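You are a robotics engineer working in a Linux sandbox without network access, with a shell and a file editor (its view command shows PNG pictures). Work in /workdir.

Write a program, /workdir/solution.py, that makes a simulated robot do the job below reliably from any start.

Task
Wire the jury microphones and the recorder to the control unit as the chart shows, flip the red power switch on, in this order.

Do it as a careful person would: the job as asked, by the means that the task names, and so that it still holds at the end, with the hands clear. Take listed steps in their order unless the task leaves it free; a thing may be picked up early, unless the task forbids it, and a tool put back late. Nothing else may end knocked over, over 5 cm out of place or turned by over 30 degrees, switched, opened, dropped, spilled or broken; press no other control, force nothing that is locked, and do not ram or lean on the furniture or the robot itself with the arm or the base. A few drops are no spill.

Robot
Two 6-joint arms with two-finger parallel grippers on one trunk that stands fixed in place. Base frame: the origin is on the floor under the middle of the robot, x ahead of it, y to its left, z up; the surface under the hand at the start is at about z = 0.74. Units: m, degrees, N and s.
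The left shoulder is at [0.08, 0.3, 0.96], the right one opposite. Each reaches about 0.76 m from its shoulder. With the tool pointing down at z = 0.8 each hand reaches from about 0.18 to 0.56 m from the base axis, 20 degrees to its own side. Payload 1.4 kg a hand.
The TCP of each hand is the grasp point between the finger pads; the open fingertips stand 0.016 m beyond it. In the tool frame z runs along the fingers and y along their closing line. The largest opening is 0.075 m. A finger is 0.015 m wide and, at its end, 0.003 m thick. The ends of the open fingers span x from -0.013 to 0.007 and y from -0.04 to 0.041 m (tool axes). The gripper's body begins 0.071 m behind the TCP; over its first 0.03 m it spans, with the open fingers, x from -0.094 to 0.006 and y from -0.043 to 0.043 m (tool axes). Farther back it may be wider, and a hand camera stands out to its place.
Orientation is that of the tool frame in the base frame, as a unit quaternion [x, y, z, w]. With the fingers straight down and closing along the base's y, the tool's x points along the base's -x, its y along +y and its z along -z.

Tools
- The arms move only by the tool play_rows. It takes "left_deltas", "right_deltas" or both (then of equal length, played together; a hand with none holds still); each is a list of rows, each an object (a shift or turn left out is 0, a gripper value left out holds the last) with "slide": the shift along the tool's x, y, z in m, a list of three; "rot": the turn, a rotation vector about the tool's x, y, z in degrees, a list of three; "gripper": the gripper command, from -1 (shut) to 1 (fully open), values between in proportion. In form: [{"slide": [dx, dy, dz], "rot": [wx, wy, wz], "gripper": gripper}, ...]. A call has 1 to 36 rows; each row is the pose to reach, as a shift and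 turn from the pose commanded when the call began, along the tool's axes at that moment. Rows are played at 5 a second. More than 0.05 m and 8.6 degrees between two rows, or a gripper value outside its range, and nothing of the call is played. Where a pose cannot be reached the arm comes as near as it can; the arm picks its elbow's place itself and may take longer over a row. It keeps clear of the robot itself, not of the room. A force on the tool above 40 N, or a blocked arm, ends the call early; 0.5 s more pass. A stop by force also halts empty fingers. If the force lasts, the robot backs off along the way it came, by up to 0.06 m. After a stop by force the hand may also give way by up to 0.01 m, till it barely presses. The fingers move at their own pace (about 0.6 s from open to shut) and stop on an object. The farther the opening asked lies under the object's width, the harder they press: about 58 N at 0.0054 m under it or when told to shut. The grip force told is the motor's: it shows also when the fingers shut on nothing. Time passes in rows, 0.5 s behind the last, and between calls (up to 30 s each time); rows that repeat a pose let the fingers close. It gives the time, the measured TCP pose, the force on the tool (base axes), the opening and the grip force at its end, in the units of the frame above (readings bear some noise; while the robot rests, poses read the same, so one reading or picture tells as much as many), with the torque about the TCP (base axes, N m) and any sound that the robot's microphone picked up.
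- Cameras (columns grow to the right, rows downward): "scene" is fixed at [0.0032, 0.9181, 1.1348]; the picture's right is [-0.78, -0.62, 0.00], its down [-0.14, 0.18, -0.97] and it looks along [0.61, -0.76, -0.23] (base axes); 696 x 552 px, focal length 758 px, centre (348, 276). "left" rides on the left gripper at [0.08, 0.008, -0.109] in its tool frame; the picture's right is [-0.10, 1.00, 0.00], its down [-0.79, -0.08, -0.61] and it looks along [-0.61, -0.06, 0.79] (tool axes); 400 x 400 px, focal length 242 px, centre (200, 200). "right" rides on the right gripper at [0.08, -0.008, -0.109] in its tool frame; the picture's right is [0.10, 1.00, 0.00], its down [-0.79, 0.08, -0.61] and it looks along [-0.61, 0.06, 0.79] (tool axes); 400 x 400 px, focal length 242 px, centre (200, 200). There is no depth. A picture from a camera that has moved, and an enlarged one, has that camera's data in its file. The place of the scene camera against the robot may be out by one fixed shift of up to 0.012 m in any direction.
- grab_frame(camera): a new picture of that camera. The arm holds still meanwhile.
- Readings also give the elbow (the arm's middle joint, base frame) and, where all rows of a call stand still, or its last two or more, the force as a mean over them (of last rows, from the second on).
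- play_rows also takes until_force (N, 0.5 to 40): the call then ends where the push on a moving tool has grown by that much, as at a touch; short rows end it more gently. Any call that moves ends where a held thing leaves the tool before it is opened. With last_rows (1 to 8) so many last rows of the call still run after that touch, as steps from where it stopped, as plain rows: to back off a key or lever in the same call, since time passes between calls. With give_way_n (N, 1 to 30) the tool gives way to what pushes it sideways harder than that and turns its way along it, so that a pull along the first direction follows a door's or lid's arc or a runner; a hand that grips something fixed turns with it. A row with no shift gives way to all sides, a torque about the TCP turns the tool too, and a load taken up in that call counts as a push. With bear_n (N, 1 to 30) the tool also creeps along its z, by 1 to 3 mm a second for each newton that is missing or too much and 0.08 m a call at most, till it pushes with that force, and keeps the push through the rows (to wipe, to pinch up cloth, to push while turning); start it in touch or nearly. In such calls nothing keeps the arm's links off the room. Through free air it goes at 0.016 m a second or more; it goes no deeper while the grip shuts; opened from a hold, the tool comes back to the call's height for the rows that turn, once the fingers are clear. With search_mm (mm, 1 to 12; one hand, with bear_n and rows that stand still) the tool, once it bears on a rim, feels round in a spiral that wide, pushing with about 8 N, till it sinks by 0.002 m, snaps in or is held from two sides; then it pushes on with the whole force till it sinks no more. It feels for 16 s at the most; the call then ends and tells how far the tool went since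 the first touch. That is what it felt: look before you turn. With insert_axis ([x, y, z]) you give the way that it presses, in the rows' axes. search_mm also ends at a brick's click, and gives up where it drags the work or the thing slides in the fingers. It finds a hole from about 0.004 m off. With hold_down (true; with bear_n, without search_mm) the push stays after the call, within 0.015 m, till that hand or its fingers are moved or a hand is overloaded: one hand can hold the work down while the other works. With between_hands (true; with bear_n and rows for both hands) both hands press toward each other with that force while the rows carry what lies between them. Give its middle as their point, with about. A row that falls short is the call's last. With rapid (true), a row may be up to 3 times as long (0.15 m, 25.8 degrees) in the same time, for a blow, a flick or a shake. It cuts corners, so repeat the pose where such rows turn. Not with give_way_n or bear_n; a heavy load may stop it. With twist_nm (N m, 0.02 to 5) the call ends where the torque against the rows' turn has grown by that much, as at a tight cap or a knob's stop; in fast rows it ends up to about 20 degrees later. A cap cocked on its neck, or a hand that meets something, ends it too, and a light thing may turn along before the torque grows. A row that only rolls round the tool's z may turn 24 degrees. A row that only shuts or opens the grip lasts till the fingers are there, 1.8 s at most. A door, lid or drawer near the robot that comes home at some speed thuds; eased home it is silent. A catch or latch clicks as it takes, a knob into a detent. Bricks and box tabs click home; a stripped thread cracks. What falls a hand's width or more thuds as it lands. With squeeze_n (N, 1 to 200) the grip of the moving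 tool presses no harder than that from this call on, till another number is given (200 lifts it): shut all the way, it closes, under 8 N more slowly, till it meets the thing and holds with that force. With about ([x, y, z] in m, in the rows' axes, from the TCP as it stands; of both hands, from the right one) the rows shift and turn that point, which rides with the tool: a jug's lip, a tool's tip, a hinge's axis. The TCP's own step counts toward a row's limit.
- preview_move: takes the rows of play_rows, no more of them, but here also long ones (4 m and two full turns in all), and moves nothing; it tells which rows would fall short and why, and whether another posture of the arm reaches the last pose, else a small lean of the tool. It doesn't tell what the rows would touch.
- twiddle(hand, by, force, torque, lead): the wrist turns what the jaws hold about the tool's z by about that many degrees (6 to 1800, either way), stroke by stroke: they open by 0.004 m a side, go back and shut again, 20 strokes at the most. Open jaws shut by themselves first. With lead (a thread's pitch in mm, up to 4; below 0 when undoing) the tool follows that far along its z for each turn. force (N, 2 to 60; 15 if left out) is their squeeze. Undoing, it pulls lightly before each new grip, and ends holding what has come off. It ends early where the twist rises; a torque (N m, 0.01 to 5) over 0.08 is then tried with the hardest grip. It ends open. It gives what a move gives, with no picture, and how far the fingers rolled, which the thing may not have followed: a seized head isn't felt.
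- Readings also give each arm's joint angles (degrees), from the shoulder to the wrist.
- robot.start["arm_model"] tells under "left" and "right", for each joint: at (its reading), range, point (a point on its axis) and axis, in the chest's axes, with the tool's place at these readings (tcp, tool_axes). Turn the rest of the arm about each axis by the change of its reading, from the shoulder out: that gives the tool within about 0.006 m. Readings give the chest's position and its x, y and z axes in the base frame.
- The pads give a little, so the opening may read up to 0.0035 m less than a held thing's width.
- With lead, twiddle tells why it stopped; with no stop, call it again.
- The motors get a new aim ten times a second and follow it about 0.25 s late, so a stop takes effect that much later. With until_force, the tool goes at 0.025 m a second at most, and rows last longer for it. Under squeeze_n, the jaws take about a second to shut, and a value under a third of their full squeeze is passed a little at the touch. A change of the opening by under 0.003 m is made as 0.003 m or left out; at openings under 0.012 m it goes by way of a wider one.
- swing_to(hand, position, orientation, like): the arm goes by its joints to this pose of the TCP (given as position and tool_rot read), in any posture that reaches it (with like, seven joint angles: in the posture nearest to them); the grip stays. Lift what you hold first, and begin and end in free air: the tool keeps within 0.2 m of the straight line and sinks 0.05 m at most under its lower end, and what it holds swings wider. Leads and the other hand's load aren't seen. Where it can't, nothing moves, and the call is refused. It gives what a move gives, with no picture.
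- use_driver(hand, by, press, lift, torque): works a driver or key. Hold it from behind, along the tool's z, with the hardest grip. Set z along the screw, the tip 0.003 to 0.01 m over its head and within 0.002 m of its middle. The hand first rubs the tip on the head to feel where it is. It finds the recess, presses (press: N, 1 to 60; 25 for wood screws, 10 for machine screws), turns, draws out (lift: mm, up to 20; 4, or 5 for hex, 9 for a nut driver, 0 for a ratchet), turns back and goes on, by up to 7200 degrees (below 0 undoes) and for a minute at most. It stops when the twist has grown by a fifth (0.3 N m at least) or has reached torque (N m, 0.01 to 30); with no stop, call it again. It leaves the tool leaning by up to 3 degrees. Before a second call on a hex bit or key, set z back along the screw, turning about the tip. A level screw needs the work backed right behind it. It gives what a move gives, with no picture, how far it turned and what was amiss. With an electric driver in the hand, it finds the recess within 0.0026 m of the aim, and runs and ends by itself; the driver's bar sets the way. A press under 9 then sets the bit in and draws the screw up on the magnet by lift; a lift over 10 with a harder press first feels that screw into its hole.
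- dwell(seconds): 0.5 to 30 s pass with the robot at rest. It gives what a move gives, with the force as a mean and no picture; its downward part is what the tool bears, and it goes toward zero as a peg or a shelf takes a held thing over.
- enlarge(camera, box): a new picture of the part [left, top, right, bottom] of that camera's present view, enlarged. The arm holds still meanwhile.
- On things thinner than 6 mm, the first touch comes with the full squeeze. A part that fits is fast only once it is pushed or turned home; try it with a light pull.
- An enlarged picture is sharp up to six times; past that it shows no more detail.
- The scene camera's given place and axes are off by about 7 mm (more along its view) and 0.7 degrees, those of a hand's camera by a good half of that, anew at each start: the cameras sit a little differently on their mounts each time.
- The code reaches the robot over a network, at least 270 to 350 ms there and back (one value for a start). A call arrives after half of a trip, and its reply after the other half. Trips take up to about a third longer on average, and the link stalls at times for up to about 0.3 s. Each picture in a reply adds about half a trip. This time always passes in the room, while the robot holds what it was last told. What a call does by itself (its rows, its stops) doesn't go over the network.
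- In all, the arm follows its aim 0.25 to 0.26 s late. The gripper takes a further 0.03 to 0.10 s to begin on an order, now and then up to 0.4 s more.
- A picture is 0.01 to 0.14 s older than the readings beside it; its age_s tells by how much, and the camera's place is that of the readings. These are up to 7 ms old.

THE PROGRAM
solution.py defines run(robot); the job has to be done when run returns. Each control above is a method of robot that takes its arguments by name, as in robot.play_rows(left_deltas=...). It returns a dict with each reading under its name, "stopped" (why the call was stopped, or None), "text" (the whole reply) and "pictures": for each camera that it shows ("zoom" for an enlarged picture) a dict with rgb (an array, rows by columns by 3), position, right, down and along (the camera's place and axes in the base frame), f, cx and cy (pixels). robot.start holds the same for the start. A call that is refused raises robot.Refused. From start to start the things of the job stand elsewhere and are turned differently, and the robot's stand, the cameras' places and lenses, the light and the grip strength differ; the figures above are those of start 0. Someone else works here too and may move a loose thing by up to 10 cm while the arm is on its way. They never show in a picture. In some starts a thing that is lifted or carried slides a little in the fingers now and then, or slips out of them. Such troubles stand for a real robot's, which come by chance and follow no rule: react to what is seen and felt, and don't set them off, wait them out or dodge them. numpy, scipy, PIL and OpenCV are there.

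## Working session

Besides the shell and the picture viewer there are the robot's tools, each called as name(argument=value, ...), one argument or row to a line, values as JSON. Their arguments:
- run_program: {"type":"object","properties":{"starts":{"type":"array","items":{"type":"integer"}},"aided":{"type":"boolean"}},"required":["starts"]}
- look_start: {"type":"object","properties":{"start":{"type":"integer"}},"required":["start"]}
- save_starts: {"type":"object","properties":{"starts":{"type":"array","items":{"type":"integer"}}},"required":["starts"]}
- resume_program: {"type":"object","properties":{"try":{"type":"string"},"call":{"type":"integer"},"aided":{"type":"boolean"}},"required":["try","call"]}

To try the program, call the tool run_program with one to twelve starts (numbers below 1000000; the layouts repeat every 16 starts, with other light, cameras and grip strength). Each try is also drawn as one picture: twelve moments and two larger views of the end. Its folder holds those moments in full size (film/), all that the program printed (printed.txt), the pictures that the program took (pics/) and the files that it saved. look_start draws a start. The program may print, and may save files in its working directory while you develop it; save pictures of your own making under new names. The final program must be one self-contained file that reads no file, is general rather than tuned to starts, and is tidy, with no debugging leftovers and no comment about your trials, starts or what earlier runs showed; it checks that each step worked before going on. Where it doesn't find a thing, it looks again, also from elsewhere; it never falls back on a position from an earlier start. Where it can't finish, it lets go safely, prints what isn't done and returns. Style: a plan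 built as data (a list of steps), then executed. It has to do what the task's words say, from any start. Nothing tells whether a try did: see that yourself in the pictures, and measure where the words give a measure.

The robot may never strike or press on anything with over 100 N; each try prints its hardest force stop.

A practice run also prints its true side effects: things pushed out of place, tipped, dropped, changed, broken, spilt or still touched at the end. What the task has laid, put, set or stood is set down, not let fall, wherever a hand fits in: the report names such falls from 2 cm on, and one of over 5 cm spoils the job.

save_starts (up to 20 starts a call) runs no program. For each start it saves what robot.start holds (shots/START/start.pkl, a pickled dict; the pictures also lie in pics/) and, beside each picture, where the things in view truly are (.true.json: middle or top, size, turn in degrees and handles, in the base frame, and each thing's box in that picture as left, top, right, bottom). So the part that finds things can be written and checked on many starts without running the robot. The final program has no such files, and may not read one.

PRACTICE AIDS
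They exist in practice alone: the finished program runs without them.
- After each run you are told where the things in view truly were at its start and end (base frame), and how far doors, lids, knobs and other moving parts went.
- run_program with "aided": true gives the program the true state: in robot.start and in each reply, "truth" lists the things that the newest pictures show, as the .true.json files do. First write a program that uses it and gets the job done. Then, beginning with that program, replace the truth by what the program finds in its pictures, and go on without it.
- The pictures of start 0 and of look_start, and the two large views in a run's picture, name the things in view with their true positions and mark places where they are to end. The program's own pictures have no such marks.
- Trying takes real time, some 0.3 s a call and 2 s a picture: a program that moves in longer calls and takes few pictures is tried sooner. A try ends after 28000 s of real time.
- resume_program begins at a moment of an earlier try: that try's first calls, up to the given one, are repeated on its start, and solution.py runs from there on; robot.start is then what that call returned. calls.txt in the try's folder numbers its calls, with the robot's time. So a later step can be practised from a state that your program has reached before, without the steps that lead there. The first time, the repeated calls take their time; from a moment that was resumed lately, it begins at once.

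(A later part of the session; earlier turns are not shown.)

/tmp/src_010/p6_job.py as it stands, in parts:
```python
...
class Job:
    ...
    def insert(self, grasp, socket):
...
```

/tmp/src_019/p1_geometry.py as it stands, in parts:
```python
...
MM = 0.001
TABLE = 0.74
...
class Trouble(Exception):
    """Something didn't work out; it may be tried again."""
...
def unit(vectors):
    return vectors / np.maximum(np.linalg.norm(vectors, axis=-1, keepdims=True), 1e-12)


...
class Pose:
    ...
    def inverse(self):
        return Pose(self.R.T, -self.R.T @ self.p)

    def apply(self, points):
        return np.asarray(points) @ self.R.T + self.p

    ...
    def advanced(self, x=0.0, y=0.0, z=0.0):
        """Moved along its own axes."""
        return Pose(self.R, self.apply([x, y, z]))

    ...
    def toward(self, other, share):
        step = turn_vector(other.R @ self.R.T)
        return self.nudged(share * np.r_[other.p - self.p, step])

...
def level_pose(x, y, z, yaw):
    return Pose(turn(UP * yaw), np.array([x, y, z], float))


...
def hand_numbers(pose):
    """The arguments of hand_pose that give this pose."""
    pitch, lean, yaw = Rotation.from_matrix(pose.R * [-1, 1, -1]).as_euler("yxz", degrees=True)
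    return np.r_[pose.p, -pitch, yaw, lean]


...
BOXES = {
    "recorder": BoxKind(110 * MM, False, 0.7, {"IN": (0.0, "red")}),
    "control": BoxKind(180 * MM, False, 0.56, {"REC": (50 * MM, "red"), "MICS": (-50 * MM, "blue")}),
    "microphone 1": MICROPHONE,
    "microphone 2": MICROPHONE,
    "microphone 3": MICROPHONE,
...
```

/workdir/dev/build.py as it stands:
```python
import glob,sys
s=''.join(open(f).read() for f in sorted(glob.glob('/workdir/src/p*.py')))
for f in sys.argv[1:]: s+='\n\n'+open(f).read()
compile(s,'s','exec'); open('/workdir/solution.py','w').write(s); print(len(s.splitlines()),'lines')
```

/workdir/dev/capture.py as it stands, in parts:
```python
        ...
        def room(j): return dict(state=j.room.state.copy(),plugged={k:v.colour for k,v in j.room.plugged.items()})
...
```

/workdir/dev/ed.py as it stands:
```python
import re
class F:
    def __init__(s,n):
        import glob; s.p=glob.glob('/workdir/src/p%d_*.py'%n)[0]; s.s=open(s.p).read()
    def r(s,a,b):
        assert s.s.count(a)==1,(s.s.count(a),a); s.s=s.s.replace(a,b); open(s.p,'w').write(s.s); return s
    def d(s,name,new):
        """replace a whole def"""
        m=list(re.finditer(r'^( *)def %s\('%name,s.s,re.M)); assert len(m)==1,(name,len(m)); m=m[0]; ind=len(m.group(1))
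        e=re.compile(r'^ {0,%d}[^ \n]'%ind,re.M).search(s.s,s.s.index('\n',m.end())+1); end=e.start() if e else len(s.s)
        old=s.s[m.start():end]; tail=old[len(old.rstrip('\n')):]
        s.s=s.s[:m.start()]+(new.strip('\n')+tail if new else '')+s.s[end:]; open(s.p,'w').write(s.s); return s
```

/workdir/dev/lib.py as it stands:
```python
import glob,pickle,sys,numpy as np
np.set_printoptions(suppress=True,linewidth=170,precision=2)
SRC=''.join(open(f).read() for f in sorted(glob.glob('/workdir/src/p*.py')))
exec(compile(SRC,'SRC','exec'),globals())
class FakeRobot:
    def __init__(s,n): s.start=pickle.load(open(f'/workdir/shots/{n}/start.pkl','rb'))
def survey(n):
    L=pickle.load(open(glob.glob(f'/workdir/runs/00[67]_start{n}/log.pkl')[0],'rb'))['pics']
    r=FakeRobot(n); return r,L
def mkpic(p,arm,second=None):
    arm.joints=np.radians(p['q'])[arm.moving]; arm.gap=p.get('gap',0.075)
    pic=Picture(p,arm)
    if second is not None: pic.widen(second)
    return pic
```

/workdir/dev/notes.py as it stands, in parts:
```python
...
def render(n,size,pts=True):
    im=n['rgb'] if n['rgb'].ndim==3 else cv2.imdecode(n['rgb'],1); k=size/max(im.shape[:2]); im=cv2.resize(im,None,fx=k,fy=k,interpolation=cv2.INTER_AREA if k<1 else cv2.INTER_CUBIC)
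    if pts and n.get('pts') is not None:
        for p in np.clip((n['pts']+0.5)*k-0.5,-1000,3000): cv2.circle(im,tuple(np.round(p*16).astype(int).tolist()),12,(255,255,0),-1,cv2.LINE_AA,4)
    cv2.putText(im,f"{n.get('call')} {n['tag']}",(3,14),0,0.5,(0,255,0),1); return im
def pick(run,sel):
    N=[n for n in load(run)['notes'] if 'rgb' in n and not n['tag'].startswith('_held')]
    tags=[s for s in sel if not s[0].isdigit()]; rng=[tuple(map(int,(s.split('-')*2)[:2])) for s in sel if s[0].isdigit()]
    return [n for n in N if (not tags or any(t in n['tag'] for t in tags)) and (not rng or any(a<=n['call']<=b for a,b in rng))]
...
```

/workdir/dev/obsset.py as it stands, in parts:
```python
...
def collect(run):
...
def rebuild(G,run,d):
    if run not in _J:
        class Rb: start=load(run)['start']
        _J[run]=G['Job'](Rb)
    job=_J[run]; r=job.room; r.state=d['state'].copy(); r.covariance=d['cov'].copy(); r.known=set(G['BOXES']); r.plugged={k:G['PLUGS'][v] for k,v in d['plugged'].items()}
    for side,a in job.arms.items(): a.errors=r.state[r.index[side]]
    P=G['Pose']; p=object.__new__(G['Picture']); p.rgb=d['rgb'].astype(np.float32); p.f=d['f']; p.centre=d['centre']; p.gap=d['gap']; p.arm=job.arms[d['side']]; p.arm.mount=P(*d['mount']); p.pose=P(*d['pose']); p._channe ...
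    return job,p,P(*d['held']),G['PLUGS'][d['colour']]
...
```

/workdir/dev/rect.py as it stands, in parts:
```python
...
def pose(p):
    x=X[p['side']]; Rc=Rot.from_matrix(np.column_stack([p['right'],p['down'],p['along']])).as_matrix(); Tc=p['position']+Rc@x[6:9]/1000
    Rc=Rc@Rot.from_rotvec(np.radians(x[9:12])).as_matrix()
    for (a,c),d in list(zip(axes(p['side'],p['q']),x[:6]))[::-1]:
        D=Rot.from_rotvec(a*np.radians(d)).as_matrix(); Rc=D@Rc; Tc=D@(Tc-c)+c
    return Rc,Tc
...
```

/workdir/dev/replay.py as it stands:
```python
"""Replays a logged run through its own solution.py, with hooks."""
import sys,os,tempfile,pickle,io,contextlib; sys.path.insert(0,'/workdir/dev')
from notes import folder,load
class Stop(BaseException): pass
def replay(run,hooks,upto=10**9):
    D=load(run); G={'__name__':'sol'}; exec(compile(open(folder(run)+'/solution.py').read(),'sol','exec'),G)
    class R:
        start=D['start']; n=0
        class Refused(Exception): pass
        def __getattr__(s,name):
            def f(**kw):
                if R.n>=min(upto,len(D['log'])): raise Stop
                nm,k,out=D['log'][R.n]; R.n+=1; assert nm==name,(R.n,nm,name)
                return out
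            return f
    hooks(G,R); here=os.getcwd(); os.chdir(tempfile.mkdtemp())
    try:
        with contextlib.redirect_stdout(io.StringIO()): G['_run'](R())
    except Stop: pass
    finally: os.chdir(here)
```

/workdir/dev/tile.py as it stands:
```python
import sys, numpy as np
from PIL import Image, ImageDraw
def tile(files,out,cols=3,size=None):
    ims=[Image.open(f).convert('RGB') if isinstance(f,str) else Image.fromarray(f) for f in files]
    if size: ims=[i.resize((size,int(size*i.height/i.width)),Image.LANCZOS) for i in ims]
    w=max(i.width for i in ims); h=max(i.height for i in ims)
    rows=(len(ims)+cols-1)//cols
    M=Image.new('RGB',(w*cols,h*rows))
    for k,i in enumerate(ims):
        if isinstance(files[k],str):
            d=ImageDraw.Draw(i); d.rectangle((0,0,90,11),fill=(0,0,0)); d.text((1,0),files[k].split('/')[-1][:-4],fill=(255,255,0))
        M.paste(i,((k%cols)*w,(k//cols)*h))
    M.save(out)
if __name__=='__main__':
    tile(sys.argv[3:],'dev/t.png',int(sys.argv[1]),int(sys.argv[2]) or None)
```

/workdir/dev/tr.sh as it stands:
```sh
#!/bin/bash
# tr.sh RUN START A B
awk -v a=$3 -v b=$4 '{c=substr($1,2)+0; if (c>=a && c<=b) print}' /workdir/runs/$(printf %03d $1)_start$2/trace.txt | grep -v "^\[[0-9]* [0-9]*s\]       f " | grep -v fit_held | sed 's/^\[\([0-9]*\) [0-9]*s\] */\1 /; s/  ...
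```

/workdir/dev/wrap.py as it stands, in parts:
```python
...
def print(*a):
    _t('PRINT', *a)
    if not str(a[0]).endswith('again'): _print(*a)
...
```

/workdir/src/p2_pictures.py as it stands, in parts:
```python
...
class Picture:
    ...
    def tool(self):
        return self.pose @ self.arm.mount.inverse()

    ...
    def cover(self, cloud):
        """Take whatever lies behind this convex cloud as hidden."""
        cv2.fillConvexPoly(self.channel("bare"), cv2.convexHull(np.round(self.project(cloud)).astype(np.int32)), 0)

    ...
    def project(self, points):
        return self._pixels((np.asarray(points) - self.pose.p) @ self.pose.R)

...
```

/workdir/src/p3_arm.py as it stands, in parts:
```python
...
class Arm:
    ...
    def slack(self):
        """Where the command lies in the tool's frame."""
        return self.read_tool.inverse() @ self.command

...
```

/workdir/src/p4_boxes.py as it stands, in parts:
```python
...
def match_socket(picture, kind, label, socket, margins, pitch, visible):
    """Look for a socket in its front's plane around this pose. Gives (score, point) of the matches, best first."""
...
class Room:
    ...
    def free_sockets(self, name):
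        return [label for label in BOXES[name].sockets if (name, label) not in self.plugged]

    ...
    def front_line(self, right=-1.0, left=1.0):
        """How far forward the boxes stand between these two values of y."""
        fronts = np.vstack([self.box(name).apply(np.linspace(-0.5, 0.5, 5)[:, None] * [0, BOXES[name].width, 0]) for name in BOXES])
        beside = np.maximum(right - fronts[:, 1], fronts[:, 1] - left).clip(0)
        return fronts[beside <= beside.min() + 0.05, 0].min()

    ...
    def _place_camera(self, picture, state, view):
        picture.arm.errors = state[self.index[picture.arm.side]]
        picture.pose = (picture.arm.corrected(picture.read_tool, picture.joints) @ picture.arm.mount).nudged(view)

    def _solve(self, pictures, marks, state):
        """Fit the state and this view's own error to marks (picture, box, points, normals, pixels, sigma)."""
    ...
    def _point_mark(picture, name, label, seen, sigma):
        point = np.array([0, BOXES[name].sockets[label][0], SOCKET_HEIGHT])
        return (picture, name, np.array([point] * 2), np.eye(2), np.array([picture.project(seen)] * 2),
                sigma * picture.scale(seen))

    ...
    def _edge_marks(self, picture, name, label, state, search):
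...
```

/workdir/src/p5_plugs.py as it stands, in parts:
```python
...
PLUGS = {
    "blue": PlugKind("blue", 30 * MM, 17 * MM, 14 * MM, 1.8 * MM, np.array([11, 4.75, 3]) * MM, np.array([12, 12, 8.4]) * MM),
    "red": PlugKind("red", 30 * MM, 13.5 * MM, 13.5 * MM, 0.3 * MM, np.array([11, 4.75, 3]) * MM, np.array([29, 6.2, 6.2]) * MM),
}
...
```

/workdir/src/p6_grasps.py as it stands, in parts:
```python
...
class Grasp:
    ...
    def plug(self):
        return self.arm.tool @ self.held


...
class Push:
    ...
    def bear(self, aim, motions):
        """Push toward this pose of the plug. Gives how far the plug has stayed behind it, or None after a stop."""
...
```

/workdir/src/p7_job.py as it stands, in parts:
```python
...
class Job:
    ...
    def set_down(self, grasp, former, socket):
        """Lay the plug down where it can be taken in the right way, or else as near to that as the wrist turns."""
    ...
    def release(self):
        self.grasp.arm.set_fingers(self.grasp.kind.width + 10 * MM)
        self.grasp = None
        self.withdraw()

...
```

```bash
cd /workdir && export OMP_NUM_THREADS=1 OPENBLAS_NUM_THREADS=1 && cat > /tmp/e.py <<'EOF'
import sys; sys.path.insert(0,'/workdir/dev')
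from ed import F
F(3).r("seed[-1] = np.radians(np.clip(hand_numbers(tool)[4], -100, 100))","seed[-1] = self.sign * np.radians(np.clip(hand_numbers(tool)[4], -100, 100))")
f=F(4)
f.d('observe','''
    def observe(self, pictures, names=None, reach=10 * MM, depths=(0,), state=None):
        """Measure the sockets that these pictures, all from one pose, show. Gives the sockets that were seen."""
        size = len(self.state)
        state = np.r_[self.state, np.zeros(6)] if state is None else state
        sockets, scores, centres, edges = [], [], [], []
        for picture, name in itertools.product(pictures, sorted(self.known if names is None else names)):
            self._place_camera(picture, state, state[size:])
            for label in self.free_sockets(name):
                socket = self.socket(name, label, state)
                pixel, facing = picture.project(socket.p), unit(socket.p - picture.pose.p) @ socket.R[:, 0]
                if facing < 0.45 or (pixel < 0).any() or (pixel > picture.rgb.shape[1::-1]).any():
                    continue
                matches = [match for depth in depths for match in match_socket(
                    picture, BOXES[name], label, socket.advanced(depth), (reach, min(reach, 16 * MM)), 0.5 * MM, 0.28)]
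                for score, point in sorted(matches, key=lambda match: -match[0])[:1]:
                    sockets.append((picture, name, label))
                    scores.append(score)
                    centres.append(self._point_mark(picture, name, label, point, 0.6 * MM))
        seen = set()
        if sockets:
            for search in (1.6 * MM, 1.0 * MM, 0.7 * MM):
                state = self._solve(pictures, edges + centres, state)[0]
                edges = [self._edge_marks(*socket, state, search) for socket in sockets]
            state, covariance, misfits, surprise = self._solve(pictures, edges + centres, state)
            for (_, name, label), score, mark, misfit in zip(sockets, scores, edges, misfits):
                normals = mark[3][np.abs(misfit) < 2.5]
                framed = len(normals) >= 10 and (np.abs(normals) > 0.7).sum(0).min() >= 3
                if framed or score > 0.72 and len(normals) >= 6:
                    seen.add((name, label))
            if seen and surprise < 80:
                self.state, self.covariance = state[:size], covariance
                return seen
        for picture in pictures:
            self._place_camera(picture, self.state, np.zeros(6))
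        return set()
''')
f=F(6)
f.r('''    SEEKING = [(4, 0, 0, 0), (0, 2, 0, 0), (-4, 0, 0, 0), (0, -2, 0, 0)] + STILL
''','''    SEEKING = np.array([(4, 0, 0, 0), (0, 2, 0, 0), (-4, 0, 0, 0), (0, -2, 0, 0)] + STILL)
''')
f.d('feed','''
    def feed(self, mouth):
        """Bring the tip into the socket with little force. Gives whether it went in."""
        pauses = 0
        for _ in range(32):
            ahead, *aside = mouth.inverse().apply(self.grasp.plug.p)
            depth = self.grasp.kind.tip + ahead - self.GIVE_BACK * self.force
            if depth > 6 * MM:
                return True
            if self.force > 5.5:
                break
            pause = -7 * MM < depth < -2 * MM and np.hypot(*aside) > 0.8 * MM and not self.force and pauses < 6
            pauses += pause
            motions = self.SEEKING * max(1, 0.55 * self.force - 0.8) if self.force > 3 else self.STILL
            lag = self.bear(mouth.advanced(x=ahead + 4 * MM * (not pause)), motions)
            if lag is None:
                break
            if depth < -6 * MM or pause:
                self.slack = self.slack.toward(self.arm.slack, 0.5)
            else:
                self.force = max(0.0, self.force + 0.2 * lag / MM)
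        return False
''')
f=F(7)
f.r('''        for x, y, yaw in itertools.product(np.arange(-75, 31, 15) * MM, np.arange(-80, 81, 20) * MM, yaws):
            place = level_pose(plug.p[0] + x, plug.p[1] + y, TABLE + kind.height / 2, yaw)
''','''        line, pivot = self.room.front_line(plug.p[1], plug.p[1]), [-kind.tail - 0.04, 0, 0]
        for back, aside, yaw in itertools.product(np.arange(15, 200, 15) * MM, np.arange(-120, 121, 20) * MM, yaws):
            place = level_pose(line - back, plug.p[1] + aside, TABLE + kind.height / 2, yaw)
''')
f.r('''            cost = 30 * covered.mean() + np.linalg.norm(tail - plug.apply([-kind.tail, 0, 0])) / 0.05 + 1.5 * abs(yaw)
            cost += max(0, self.room.front_line() - 0.16 - place.p[0]) / 0.02
''','''            cost = 30 * covered.mean() + np.linalg.norm(place.apply(pivot) - plug.apply(pivot)) / 0.05 + 1.5 * abs(yaw)
            cost += max(0, back - 0.16) / 0.02
''')
f.r('''        """The poses in which a held plug can be laid down, those nearby and in the clear first."""''','''        """The poses in which a held plug can be laid down; first those in the clear, to which its cable bends gently."""''')
f.r('''            return self.set_down(grasp, plug, socket)
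''','''            self.set_down(grasp, plug, socket)
            self.regrips += 1
            if self.regrips > 2:
                raise Trouble("the plug keeps turning back")
            return
''')
f.r("        self.setbacks = 0\n        self.dice","        self.setbacks = self.regrips = 0\n        self.dice")
f.r("        kind = PLUGS[colour]\n        self.setbacks = 0\n","        kind = PLUGS[colour]\n        self.setbacks = self.regrips = 0\n")
f.r("        self.setbacks = 0\n        self.release()","        self.setbacks = self.regrips = 0\n        self.release()")
EOF
python /tmp/e.py && cat > dev/a.py <<'EOF'
import sys; sys.path.insert(0,'/workdir/dev')
from lib import *
import obsset
G=globals()
for run in ('23:35','23:44'):
  for d in obsset.collect(run):
    job,pic,held,kind=obsset.rebuild(G,run,d); room=job.room; name,label=d['socket']
    pic.cover((pic.tool@held).apply(kind.metal))
    o=room.observe([pic],[name],**d['k'])
    rel=(pic.tool@held).inverse().apply(room.socket(name,label).p)
    print(run,d['call'],d['seen'],d['socket'] in o,np.round((rel-d['after'])*1000,1))
EOF
python dev/a.py
```

```text
23:35 53 True True [ 0. -0. -0.]
23:35 55 True True [ 0. -0. -0.]
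23:35 100 True True [ 0. -0. -0.]
23:35 102 False True [-1.6 -1.2 -0.9]
23:35 151 True True [ 0. -0. -0.]
23:35 153 True True [ 0. -0. -0.]
23:35 198 True True [ 0.  0. -0.]
23:35 200 True True [ 0.  0. -0.]
23:35 246 True True [-0. -0.  0.]
23:35 248 True True [ 0. -0. -0.]
23:35 291 True True [ 0.  0. -0.]
23:35 293 False True [-1.   1.7  0.6]
23:35 365 False True [-0.3  1.9  0.4]
23:35 370 True True [-0.  0.  0.]
23:35 374 False True [-1.4  0.3  0.9]
23:35 396 False True [-1.9  0.5  1.3]
23:35 418 False True [-1.3  1.1  1.5]
23:35 441 False True [-0.4  1.8  1.4]
23:35 464 False True [0.6 2.6 1.5]
23:35 522 False True [-5.3 -4.1  0.6]
23:35 530 True True [-0.1 -0.   0.1]
23:35 534 False True [0.  1.8 0.1]
23:35 556 True True [ 0.1 -0.  -0.1]
23:35 602 True True [ 0.  0. -0.]
23:35 604 False True [-1.2  2.4  0.7]
23:44 53 True True [-0.  0.  0.]
23:44 55 False True [-2.  -0.7 -0.1]
23:44 102 True True [ 0. -0. -0.]
23:44 104 True True [ 0.1 -0.  -0. ]
23:44 659 False True [-5.2  1.  -1.5]
23:44 668 True True [-0.  0.  0.]
23:44 672 True True [ 0.  0. -0.]
```

```bash
cd /workdir && python dev/build.py dev/wrap.py && rm -rf /tmp/src_024 && cp -r src /tmp/src_024 && rm -f dev/held_20_2*.pkl && df -h /workdir | tail -1
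```

```text
2122 lines
/dev/vda        252G  4.7G   77G   6% /
```

run_program(
  starts=[60,51,30,31,39,43],
)

```text
start 60: the program ran to its end; ended at 759 s after 458 calls; force stops 0; side effects: none; picture: runs/024_start60/film.png
truly, at the start (base frame, m): blue lead middle [0.467, 0.222, 0.743]; blue plug middle [0.438, 0.101, 0.747], turned 179.0 degrees; blue plug middle [0.492, 0.1, 0.747], turned 179.0 degrees; blue lead middle [0.39, -0.148, 0.743]; blue plug middle [0.38, -0.023, 0.747], turned -8.0 degrees; blue plug middle [0.433, -0.03, 0.747], turned -8.0 degrees; blue lead middle [0.537, -0.209, 0.743]; blue plug middle [0.456, -0.113, 0.747], turned 28.0 degrees; blue plug middle [0.504, -0.088, 0.747], turned 28.0 degrees; red lead middle [0.393, 0.321, 0.743]; red plug middle [0.342, 0.197, 0.747], turned 169.0 degrees; red plug middle [0.395, 0.187, 0.747], turned 169.0 degrees; recorder middle [0.589, 0.336, 0.769], turned -75.0 degrees; right jury microphone middle [0.651, -0.362, 0.863], turned -91.0 degrees; middle jury microphone middle [0.657, -0.195, 0.864], turned -90.0 degrees; control unit middle [0.586, 0.154, 0.769], turned -92.0 degrees
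truly, at the end (base frame, m): blue lead middle [0.402, 0.043, 0.752]; blue plug middle [0.532, -0.003, 0.766], turned -89.0 degrees; blue plug middle [0.511, 0.107, 0.765], turned -92.0 degrees; blue lead middle [0.411, -0.121, 0.753]; blue plug middle [0.531, -0.068, 0.766], turned -88.0 degrees; blue plug middle [0.532, -0.164, 0.767], turned -89.0 degrees; blue lead middle [0.532, -0.28, 0.748]; blue plug middle [0.531, -0.329, 0.766], turned -88.0 degrees; blue plug middle [0.532, -0.228, 0.768], turned -89.0 degrees; red lead middle [0.4, 0.27, 0.753]; red plug middle [0.524, 0.207, 0.766], turned -92.0 degrees; red plug middle [0.532, 0.335, 0.766], turned -81.0 degrees; red power switch middle [0.562, 0.149, 0.807], slid to 0.014 (shut 0.0, open 0.014); right jury microphone middle [0.657, -0.36, 0.863], turned -90.0 degrees; recorder middle [0.597, 0.345, 0.769], turned -81.0 degrees; middle jury microphone middle [0.658, -0.195, 0.864], turned -90.0 degrees
truly, parts that move: red power switch slides from 0 (shut) to 14 (open) mm: 0 at the start, 0 to 14 on the way, 14 at the end

start 51: the program ran to its end; ended at 1310 s after 737 calls; force stops 0; side effects: none; picture: runs/024_start51/film.png
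truly, at the start (base frame, m): blue lead middle [0.521, 0.045, 0.743]; blue plug middle [0.448, -0.056, 0.747], turned 157.0 degrees; blue plug middle [0.497, -0.078, 0.747], turned 157.0 degrees; blue lead middle [0.475, -0.39, 0.743]; blue plug middle [0.439, -0.27, 0.747], turned 4.0 degrees; blue plug middle [0.493, -0.266, 0.747], turned 4.0 degrees; blue lead middle [0.443, -0.304, 0.744]; blue plug middle [0.386, -0.193, 0.747], turned 15.0 degrees; blue plug middle [0.438, -0.178, 0.747], turned 16.0 degrees; red lead middle [0.349, 0.245, 0.743]; red plug middle [0.335, 0.112, 0.747], turned -174.0 degrees; red plug middle [0.389, 0.117, 0.747], turned -174.0 degrees; red power switch middle [0.571, 0.067, 0.808], slid to 0.0 (shut 0.0, open 0.014); middle jury microphone middle [0.656, -0.295, 0.863], turned -91.0 degrees; recorder middle [0.6, 0.228, 0.769], turned -90.0 degrees; right jury microphone middle [0.655, -0.439, 0.863], turned -90.0 degrees
truly, at the end (base frame, m): blue lead middle [0.522, 0.007, 0.746]; blue plug middle [0.531, -0.096, 0.767], turned -88.0 degrees; blue plug middle [0.52, -0.085, 0.748], turned 171.0 degrees; blue lead middle [0.413, -0.347, 0.753]; blue plug middle [0.531, -0.33, 0.766], turned -92.0 degrees; blue plug middle [0.531, -0.405, 0.766], turned -92.0 degrees; blue lead middle [0.418, -0.244, 0.754]; blue plug middle [0.531, -0.16, 0.766], turned -88.0 degrees; blue plug middle [0.532, -0.267, 0.765], turned -91.0 degrees; red lead middle [0.41, 0.176, 0.753]; red plug middle [0.538, 0.115, 0.767], turned -94.0 degrees; red plug middle [0.54, 0.228, 0.766], turned -90.0 degrees; red power switch middle [0.576, 0.069, 0.808], slid to 0.0 (shut 0.0, open 0.014); middle jury microphone middle [0.657, -0.299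, 0.863], turned -90.0 degrees; right jury microphone middle [0.656, -0.439, 0.863], turned -91.0 degrees; recorder middle [0.605, 0.228, 0.769], turned -90.0 degrees
truly, parts that move: red power switch slides from 0 (shut) to 14 (open) mm: 0 at the start, 0 to 0 on the way, 0 at the end
Could not join control MICS to microphone 1 IN: too many tries
Not done: join control MICS to microphone 1 IN; check the wiring; flip the power switch on

start 30: the program ran to its end; ended at 831 s after 515 calls; force stops 0; side effects: none; picture: runs/024_start30/film.png
truly, at the start (base frame, m): blue lead middle [0.474, 0.255, 0.743]; blue plug middle [0.445, 0.134, 0.747], turned 179.0 degrees; blue plug middle [0.499, 0.133, 0.747], turned 179.0 degrees; blue lead middle [0.462, -0.155, 0.743]; blue plug middle [0.407, -0.043, 0.747], turned 14.0 degrees; blue plug middle [0.459, -0.03, 0.747], turned 14.0 degrees; blue lead middle [0.335, -0.261, 0.743]; blue plug middle [0.331, -0.136, 0.747], turned -11.0 degrees; blue plug middle [0.385, -0.146, 0.747], turned -11.0 degrees; red lead middle [0.397, 0.174, 0.743]; red plug middle [0.39, 0.041, 0.747], turned -171.0 degrees; red plug middle [0.443, 0.049, 0.747], turned -171.0 degrees; red power switch middle [0.572, 0.162, 0.807], slid to 0.0 (shut 0.0, open 0.014); recorder middle [0.593, 0.326, 0.769], turned -85.0 degrees; right jury microphone middle [0.657, -0.355, 0.863], turned -90.0 degrees; middle jury microphone middle [0.657, -0.195, 0.863], turned -90.0 degrees
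truly, at the end (base frame, m): blue lead middle [0.41, 0.045, 0.752]; blue plug middle [0.532, -0.011, 0.766], turned -91.0 degrees; blue plug middle [0.528, 0.106, 0.765], turned -89.0 degrees; blue lead middle [0.411, -0.12, 0.752]; blue plug middle [0.532, -0.075, 0.766], turned -91.0 degrees; blue plug middle [0.532, -0.163, 0.765], turned -90.0 degrees; blue lead middle [0.411, -0.275, 0.753]; blue plug middle [0.532, -0.227, 0.766], turned -89.0 degrees; blue plug middle [0.532, -0.323, 0.766], turned -90.0 degrees; red lead middle [0.409, 0.267, 0.753]; red plug middle [0.533, 0.206, 0.766], turned -89.0 degrees; red plug middle [0.54, 0.329, 0.766], turned -90.0 degrees; red power switch middle [0.575, 0.15, 0.807], slid to 0.014 (shut 0.0, open 0.014); recorder middle [0.605, 0.329, 0.769], turned -90.0 degrees; right jury microphone middle [0.657, -0.355, 0.863], turned -90.0 degrees; middle jury microphone middle [0.657, -0.195, 0.863], turned -90.0 degrees
truly, parts that move: red power switch slides from 0 (shut) to 14 (open) mm: 0 at the start, 0 to 14 on the way, 14 at the end

start 31: the program ran to its end; ended at 754 s after 451 calls; force stops 0; side effects: none; picture: runs/024_start31/film.png
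truly, at the start (base frame, m): blue lead middle [0.438, 0.233, 0.743]; blue plug middle [0.391, 0.117, 0.747], turned 170.0 degrees; blue plug middle [0.444, 0.108, 0.747], turned 170.0 degrees; blue lead middle [0.456, -0.276, 0.743]; blue plug middle [0.406, -0.164, 0.747], turned 16.0 degrees; blue plug middle [0.458, -0.149, 0.747], turned 16.0 degrees; blue lead middle [0.39, -0.11, 0.743]; blue plug middle [0.304, -0.019, 0.747], turned 31.0 degrees; blue plug middle [0.35, 0.009, 0.747], turned 31.0 degrees; red lead middle [0.29, 0.228, 0.743]; red plug middle [0.287, 0.094, 0.747], turned -170.0 degrees; red plug middle [0.34, 0.104, 0.747], turned -170.0 degrees; red power switch middle [0.521, 0.156, 0.807], slid to 0.0 (shut 0.0, open 0.014); recorder middle [0.543, 0.322, 0.769], turned -88.0 degrees; right jury microphone middle [0.607, -0.355, 0.863], turned -90.0 degrees; middle jury microphone middle [0.607, -0.195, 0.863], turned -90.0 degrees
truly, at the end (base frame, m): blue lead middle [0.354, 0.048, 0.752]; blue plug middle [0.482, -0.002, 0.766], turned -91.0 degrees; blue plug middle [0.465, 0.105, 0.766], turned -96.0 degrees; blue lead middle [0.361, -0.269, 0.752]; blue plug middle [0.481, -0.228, 0.766], turned -88.0 degrees; blue plug middle [0.481, -0.323, 0.766], turned -89.0 degrees; blue lead middle [0.361, -0.12, 0.752]; blue plug middle [0.482, -0.068, 0.765], turned -88.0 degrees; blue plug middle [0.482, -0.163, 0.766], turned -89.0 degrees; red lead middle [0.36, 0.27, 0.753]; red plug middle [0.486, 0.204, 0.766], turned -97.0 degrees; red plug middle [0.49, 0.324, 0.766], turned -90.0 degrees; red power switch middle [0.519, 0.142, 0.807], slid to 0.014 (shut 0.0, open 0.014); right jury microphone middle [0.607, -0.355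, 0.863], turned -90.0 degrees; recorder middle [0.555, 0.324, 0.769], turned -90.0 degrees; middle jury microphone middle [0.607, -0.195, 0.863], turned -90.0 degrees
truly, parts that move: red power switch slides from 0 (shut) to 14 (open) mm: 0 at the start, 0 to 14 on the way, 14 at the end

start 39: the program ran to its end; ended at 745 s after 449 calls; force stops 0; side effects: none; picture: runs/024_start39/film.png
truly, at the start (base frame, m): blue lead middle [0.395, 0.129, 0.743]; blue plug middle [0.393, 0.0, 0.747], turned -157.0 degrees; blue plug middle [0.442, 0.02, 0.747], turned -157.0 degrees; blue lead middle [0.45, -0.203, 0.743]; blue plug middle [0.383, -0.098, 0.747], turned 20.0 degrees; blue plug middle [0.433, -0.079, 0.747], turned 20.0 degrees; blue lead middle [0.308, -0.334, 0.743]; blue plug middle [0.296, -0.209, 0.747], turned -7.0 degrees; blue plug middle [0.349, -0.215, 0.747], turned -7.0 degrees; red lead middle [0.329, 0.217, 0.743]; red plug middle [0.31, 0.084, 0.747], turned -177.0 degrees; red plug middle [0.364, 0.088, 0.747], turned -177.0 degrees; red power switch middle [0.53, 0.117, 0.807], slid to 0.0 (shut 0.0, open 0.014); recorder middle [0.537, 0.287, 0.769], turned -99.0 degrees; middle jury microphone middle [0.601, -0.257, 0.863], turned -91.0 degrees; right jury microphone middle [0.607, -0.42, 0.863], turned -90.0 degrees
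truly, at the end (base frame, m): blue lead middle [0.363, 0.02, 0.753]; blue plug middle [0.482, -0.052, 0.766], turned -92.0 degrees; blue plug middle [0.481, 0.06, 0.766], turned -90.0 degrees; blue lead middle [0.447, -0.222, 0.751]; blue plug middle [0.482, -0.117, 0.766], turned -89.0 degrees; blue plug middle [0.482, -0.225, 0.767], turned -91.0 degrees; blue lead middle [0.361, -0.339, 0.753]; blue plug middle [0.481, -0.29, 0.767], turned -90.0 degrees; blue plug middle [0.482, -0.388, 0.766], turned -90.0 degrees; red lead middle [0.36, 0.231, 0.753]; red plug middle [0.49, 0.16, 0.766], turned -90.0 degrees; red plug middle [0.484, 0.293, 0.766], turned -98.0 degrees; red power switch middle [0.53, 0.103, 0.807], slid to 0.014 (shut 0.0, open 0.014); recorder middle [0.548, 0.284, 0.769], turned -98.0 degrees; right jury microphone middle [0.607, -0.42, 0.863], turned -90.0 degrees; middle jury microphone middle [0.608, -0.258, 0.863], turned -90.0 degrees
truly, parts that move: red power switch slides from 0 (shut) to 14 (open) mm: 0 at the start, 0 to 14 on the way, 14 at the end

start 43: the program ran to its end; ended at 828 s after 498 calls; force stops 0; side effects: none; picture: runs/024_start43/film.png
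truly, at the start (base frame, m): blue lead middle [0.499, 0.319, 0.743]; blue plug middle [0.446, 0.218, 0.747], turned 149.0 degrees; blue plug middle [0.492, 0.19, 0.747], turned 149.0 degrees; blue lead middle [0.468, -0.121, 0.743]; blue plug middle [0.371, -0.042, 0.747], turned 38.0 degrees; blue plug middle [0.414, -0.009, 0.747], turned 38.0 degrees; blue lead middle [0.355, -0.279, 0.743]; blue plug middle [0.364, -0.155, 0.747], turned -16.0 degrees; blue plug middle [0.416, -0.17, 0.747], turned -16.0 degrees; red lead middle [0.398, 0.229, 0.743]; red plug middle [0.391, 0.103, 0.747], turned 178.0 degrees; red plug middle [0.444, 0.101, 0.747], turned 178.0 degrees; recorder middle [0.595, 0.344, 0.769], turned -93.0 degrees; right jury microphone middle [0.652, -0.336, 0.863], turned -89.0 degrees; middle jury microphone middle [0.645, -0.188, 0.863], turned -88.0 degrees; control unit middle [0.605, 0.16, 0.769], turned -90.0 degrees
truly, at the end (base frame, m): blue lead middle [0.415, 0.031, 0.752]; blue plug middle [0.532, -0.006, 0.766], turned -91.0 degrees; blue plug middle [0.531, 0.111, 0.766], turned -91.0 degrees; blue lead middle [0.411, -0.117, 0.752]; blue plug middle [0.532, -0.071, 0.766], turned -89.0 degrees; blue plug middle [0.532, -0.156, 0.766], turned -89.0 degrees; blue lead middle [0.41, -0.258, 0.752]; blue plug middle [0.532, -0.22, 0.766], turned -90.0 degrees; blue plug middle [0.531, -0.301, 0.766], turned -91.0 degrees; red lead middle [0.432, 0.229, 0.755]; red plug middle [0.54, 0.21, 0.766], turned -90.0 degrees; red plug middle [0.54, 0.344, 0.766], turned -89.0 degrees; red power switch middle [0.58, 0.153, 0.807], slid to 0.014 (shut 0.0, open 0.014); recorder middle [0.605, 0.344, 0.769], turned -90.0 degrees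; right jury microphone middle [0.656, -0.336, 0.863], turned -91.0 degrees; middle jury microphone middle [0.657, -0.188, 0.863], turned -90.0 degrees
truly, parts that move: red power switch slides from 0 (shut) to 14 (open) mm: 0 at the start, 0 to 14 on the way, 14 at the end
```

```bash
cd /workdir && python dev/sum.py 24 && dev/tr.sh 24 51 300 520 150 | grep -v "observe\| held \|strain" | head -60; python dev/notes.py 24:51 4 340 measure_plug _plug grips 380-560
```

```text
== 30 827s | rrIN@37 {plug has moved@42} | rrIN@56 {plug has moved@61} | rrIN@75 <tug@75> {plug had to be drawn into open@85} | rrIN@99 L10.8 | clREC@149 L13.8 | m3IN@199 R10.1 | m2OUT@247 R13.0 | m2IN@296 R11.6 | m1OUT@344 R11.6 | m1IN@394 L13.3 | clMICS@446 ? L14.6 knob:False knob:True
== 31 750s | rrIN@37 L14.8 | clREC@88 L13.5 | m3IN@140 R12.4 | m2OUT@189 run-40/66 R11.2 | m2IN@238 R10.3 | m1OUT@285 R15.4 | m1IN@335 L13.9 | clMICS@382 ? L10.9 knob:Non knob:Non knob:False knob:True
== 39 741s | rrIN@37 L10.8 | clREC@85 L12.2 | m3IN@133 R13.6 | m2OUT@181 R13.5 | m2IN@232 R11.3 | m1OUT@282 R11.6 | m1IN@333 L14.6 | clMICS@379 L12.2 knob:False knob:True
== 43 824s | rrIN@37 L13.6 | clREC@88 L15.0 | m3IN@137 R14.2 | m2OUT@186 R10.4 | m2IN@238 R13.5 | m1OUT@293 R11.4 | m1IN@342 {cable is caught@357} | m1IN@376 L11.5 | clMICS@427 ? L12.9 knob:False knob:True
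== 51 1305s | rrIN@37 L11.0 | clREC@84 L13.8 | m3IN@134 R10.4 | m2OUT@184 R11.5 | m2IN@232 R10.4 | m1OUT@278 R12.4 | m1IN@327 <set_down@335> | m1IN@351 R14.1 | clMICS@402 <tug@404> {fingers missed cable@412} | clMICS@424 <tug@424> {no way to get at plug or its cable@426} {lead's loose end isn't in sight@451} {lead's loose end isn't in sight@476} | clMICS@487 <tug@487> {no way to get at plug or its cable@489} {lead's loose end isn't in sight@514} | clMICS@525 <tug@525> {fingers missed cable@532} {lead's loose end isn't in sight@558} {lead's loose end isn't in sight@583} | clMICS@594 <tug@594> {no way to get at plug or its cable@596} | clMICS@607 <tug@607> {no way to get at plug or its cable@609} | clMICS@620 <tug@620> {no way to get at plug or its cable@622} {lead's loose end isn't in sight@647} | clMICS@658 <tug@658> {no way to get at plug or its cable@660} | clMICS@671 <tug@671> {no way to get at plug or its cable@673} {lead's loose end isn't in sight@698} {lead's loose end isn't in sight@723} | clMICS@734 <tug@734> {no way to get at plug or its cable@736} {too many tries@736} {join control MICS to microphone 1 IN; ch@736}
== 60 754s | rrIN@37 L15.2 | clREC@89 L13.6 | m3IN@138 R14.4 | m2OUT@192 ? R11.9 | m2IN@252 R12.6 | m1OUT@299 R13.2 | m1IN@348 L12.1 | clMICS@392 L11.0 knob:False knob:True
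313 !! ['heard: snap']
313 PUSHED blue right f 12.4 click [ 9.1 -6.4 2.7] [ 0. -1.4 0.6]
327 pairs [['498,-75/-113 1.00 ANCHOR 559,83', '449,-54/-113 1.00']]
327 plug_in [('microphone 1', 'IN')]
327 grasp left [ 454. -43. 759. 30. -113. 0.] gap 31 plug yaw -113 
329 measure_plug 1.00 [439. -71. 748.2] [ -0.5 -2.3 -113.5] d [-0.3 -0.4 1.2] [ 0.7 -2.3 -0.6] gap 49.9
329 grasp left [ 450. -46. 759. 30. -114. 0.] gap 31 plug yaw -114 
331 measure_plug 1.00 [438.5 -71.1 748.4] [ -0.3 -2.4 -113.6] d [ 0.3 -0.4 1.4] [ 0.2 -2.4 -0.1] gap 30.7
335 set_down [('microphone 1', 'IN')]
335 lay [504.3 28.8 747. ] [0. 0. 0.]
351 pairs [['474,-43/-64 1.00', '498,-80/-114 0.85 ANCHOR 567,75']]
351 plug_in [('microphone 1', 'IN')]
351 grasp right [467. -33. 761. 30. -64. 9.] gap 31 plug yaw -64 
353 measure_plug 1.00 [478.9 -54. 749.6] [ 0.8 1.9 -62.8] d [-1.1 -0.2 2.6] [3.3 1.8 1.5] gap 50.2
353 grasp right [467. -30. 762. 30. -63. 0.] gap 31 plug yaw -63 
355 measure_plug 0.97 [480.4 -57.5 751. ] [ -1.4 -0.4 -63.6] d [ 3.8 -0.1 4. ] [-2.2 -0.5 -0.8] gap 31.3
359 line_up [('microphone 1', 'IN')]
367 mouth [ 0.9 0.6 -0.2]
369 mouth [-1.3 0.5 1.4]
391 !! ['heard: snap']
391 PUSHED blue right f 14.1 click [13.2 3.6 3.4] [ 0.3 -1.9 -1.7]
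402 pairs [['500,-77/-113 0.93', '532,-96/2 1.00']]
402 plug_in [('control', 'MICS')]
402 grasp left [498. -64. 762. 30. -93. 9.] gap 36 plug yaw -113 
404 measure_plug 0.75 [493.9 -91.1 748.8] [ -0.1 -0.4 -111.8] d [-1.7 -0.1 1.8] [-0.2 -0.4 1.1] gap 50.5
404 grasp None
404 tug []
407 measure_plug 0.88 [494.7 -90.5 748.6] [ -4.3 2.4 -110.4] d [ 0.3 -0.4 1.6] [-4.3 2.4 2.5] gap 49.6
407 grips [0.4 0.6 0.9 1.3 1.4 1.4 1.6 1.8 2. 2.2 2.4]
407 pull [515. -43. 760. 22. 68. -18.] [-98. 21. 0.]
412 PRINT control MICS to microphone 1 IN: the fingers missed the cable; trying again
412 let_go []
424 pairs [['519,-85/-95 0.85', '532,-96/2 1.00']]
424 plug_in [('control', 'MICS')]
424 grasp None
424 tug []
426 measure_plug 0.64 [519.9 -97.7 748.6] [ 7.3 -0.8 -97.9] d [ 0.7 -2.3 1.7] [ 3.6 -1. -3. ] gap 49.9
426 grips [0.4 0.6 0.8 1. 1.7 2. 1.9 2.1 2. 2.2]
426 PRINT control MICS to microphone 1 IN: no way to get at the plug or its cable; trying again
426 let_go []
451 pairs [['532,-96/2 1.00', '532,-96/2 1.00']]
451 PRINT control MICS to microphone 1 IN: the lead's loose end isn't in sight; trying again
451 let_go []
476 pairs [['532,-96/2 1.00', '532,-96/2 1.00']]
476 PRINT control MICS to microphone 1 IN: the lead's loose end isn't in sight; trying again
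476 let_go []
487 pairs [['519,-86/-94 0.88', '532,-96/2 1.00']]
487 plug_in [('control', 'MICS')]
487 grasp None
487 tug []
489 measure_plug 0.64 [520.3 -98.1 748.6] [ 5.3 -0.6 -97.9] d [ 0.5 -2.7 1.7] [ 2.4 -0.8 -3.5] gap 49.9
489 grips [0.4 0.6 0.8 1. 1.2 1.4 1.6 1.8 2. 2.2 2.4]
489 PRINT control MICS to microphone 1 IN: no way to get at the plug or its cable; trying again
489 let_go []
514 pairs [['532,-96/2 1.00', '532,-96/2 1.00']]
514 PRINT control MICS to microphone 1 IN: the lead's loose end isn't in sight; trying again
514 let_go []
```

View /workdir/dev/t.png

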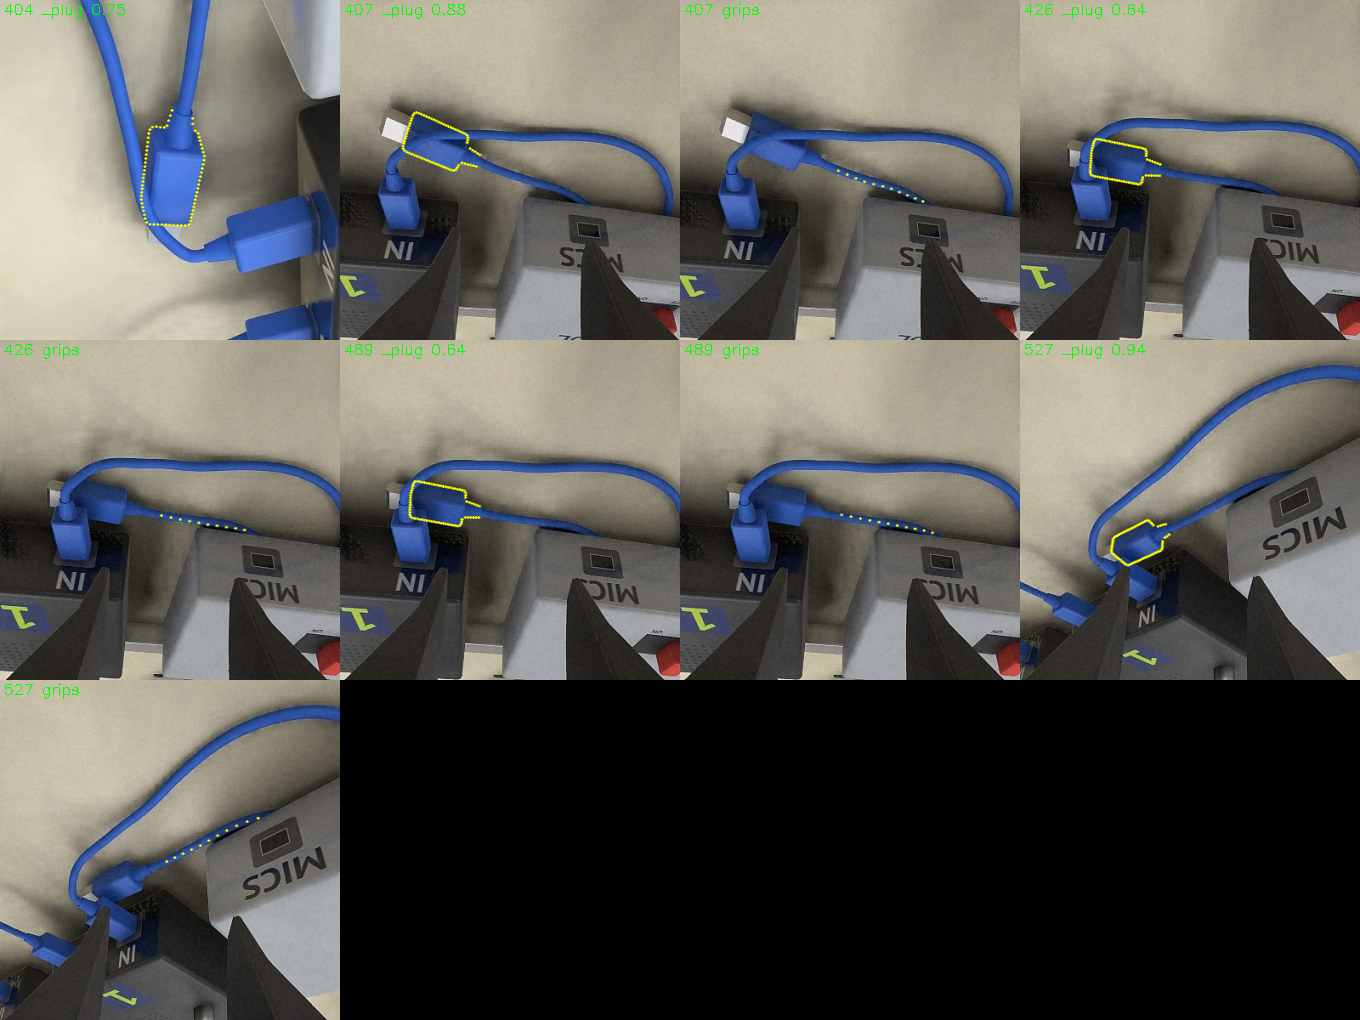

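```bash
cd /workdir && dev/tr.sh 24 30 36 104 150 | grep -v "observe\| held " | head -30; dev/tr.sh 24 43 340 380 150 | grep -v "observe" | head -24; python - <<'EOF'
import sys; sys.path.insert(0,'/workdir/dev')
from notes import *
N=pick('24:30',['_plug','37-62'])+pick('24:43',['_plug','held','342-360'])+pick('24:31',['knob'])
tile([render(n,340) for n in N],'/workdir/dev/t.png',4)
EOF
```

```text
37 pairs [['390,48/-78 1.00', '444,56/-76 0.98']]
37 plug_in [('recorder', 'IN')]
37 grasp left [441. 67. 759. 30. -76. 0.] gap 28 plug yaw -76 
40 measure_plug 1.00 [446.6 46.5 745.2] [ -2.9 0.1 -81.1] d [-0. -2.3 -1.5] [-2.9 0.1 -5.2] gap 49.6
40 grasp left [442. 73. 759. 30. -81. 0.] gap 28 plug yaw -81 
42 measure_plug 0.95 [447.7 37.6 745.7] [ -2.5 -1. -81.8] d [ 8.9 -0.3 -1.1] [-2.5 -1. -0.7] gap 27.8
42 PRINT recorder IN to control REC: the plug has moved; trying again
42 let_go []
56 pairs [['392,49/-78 1.00', '445,57/-75 0.98']]
56 plug_in [('recorder', 'IN')]
56 grasp left [442. 68. 759. 30. -75. 0.] gap 28 plug yaw -75 
59 measure_plug 1.00 [446.3 46.6 746.3] [ -1.8 0.9 -81.2] d [-1. -1.8 -0.4] [-1.8 0.9 -5.8] gap 49.9
59 grasp left [442. 73. 759. 30. -81. 0.] gap 28 plug yaw -81 
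61 measure_plug 0.97 [448. 38. 745.9] [ -2.5 -1. -81.7] d [ 8.8 0.3 -0.8] [-2.5 -1. -0.5] gap 27.9
61 PRINT recorder IN to control REC: the plug has moved; trying again
61 let_go []
75 pairs [['392,49/-78 1.00', '445,57/-76 0.99']]
75 plug_in [('recorder', 'IN')]
75 tug []
78 measure_plug 1.00 [447.3 43.9 743.9] [ -1.8 1.5 -81.1] d [ 1.8 -2.9 -2.8] [-1.8 1.5 -5.4] gap 50.4
78 grips [ 0.4 0.6 2.3 7.2 12. 16.8 20.8 19.9 15.8 11.4 7.3 3.8 2.8]
78 pull [440. 95. 757. 8. -81. 0.] [-47. 18. 0.]
85 PRINT recorder IN to control REC: the plug had to be drawn into the open; trying again
85 let_go []
99 pairs [['388,62/-75 0.95', '405,75/-82 0.83']]
99 plug_in [('recorder', 'IN')]
99 grasp left [403. 87. 759. 30. -82. 0.] gap 28 plug yaw -82 
102 measure_plug 1.00 [404.2 61.6 746.8] [ -0.9 0.1 -85.8] d [-0.7 -1.4 0. ] [-0.9 0.1 -3.6] gap 50.1
102 grasp left [ 406. 88. 759. 30. -106. 0.] gap 26 plug yaw -86 
104 measure_plug 0.91 [404.8 58.4 747.8] [ -1.7 0.1 -86.4] d [3.2 0.3 1.1] [-1.7 0.1 -0.6] gap 26.1
342 pairs [['485,196/-121 0.79', '441,219/-122 0.73']]
342 plug_in [('microphone 1', 'IN')]
342 grasp left [ 444. 231. 759. 30. -102. 0.] gap 36 plug yaw -122 
344 measure_plug 0.87 [433.1 204.4 746.5] [ -0.1 1.6 -120.3] d [-0.2 0.5 -0.5] [-1.7 1.7 1.7] gap 49.7
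344 grasp left [ 445. 228. 759. 30. -110. 0.] gap 34 plug yaw -120 
346 measure_plug 0.89 [431.6 203.1 745.3] [ -1.1 4.1 -120.2] d [ 1.8 -0.6 -1.7] [-0.9 4.1 0.1] gap 33.6
350 held 0.68 [434. 201.4 746.5] [ -1. 1.9 -110.3] d [ 0.4 -0. 0. ] [-1.4 1.6 0. ] gap 16.3
350 line_up [('microphone 1', 'IN')]
355 strain 5.6 [450.9 122.4 791.5] [174.5 27.7 130.3]
356 strain 7.5 [452.7 116.7 791.1] [172.5 27.1 135.6]
357 PRINT control MICS to microphone 1 IN: the cable is caught; trying again
357 let_go []
376 pairs [['503,181/-45 0.99', '446,127/-59 0.94']]
376 plug_in [('microphone 1', 'IN')]
376 grasp left [440. 137. 759. 30. -59. 0.] gap 31 plug yaw -59 
378 measure_plug 1.00 [452.7 113.7 747.1] [ -1.5 1.5 -61.1] d [-0.3 -0.4 0.1] [-3.1 1.4 -2.1] gap 50.4
378 grasp left [442. 138. 761. 30. -61. -9.] gap 31 plug yaw -61 
380 measure_plug 0.86 [452.2 109.9 747.8] [ -0.2 -0.3 -61.5] d [ 3.1 -2.2 0.8] [ 1.3 -0.3 -0.4] gap 31.4
```

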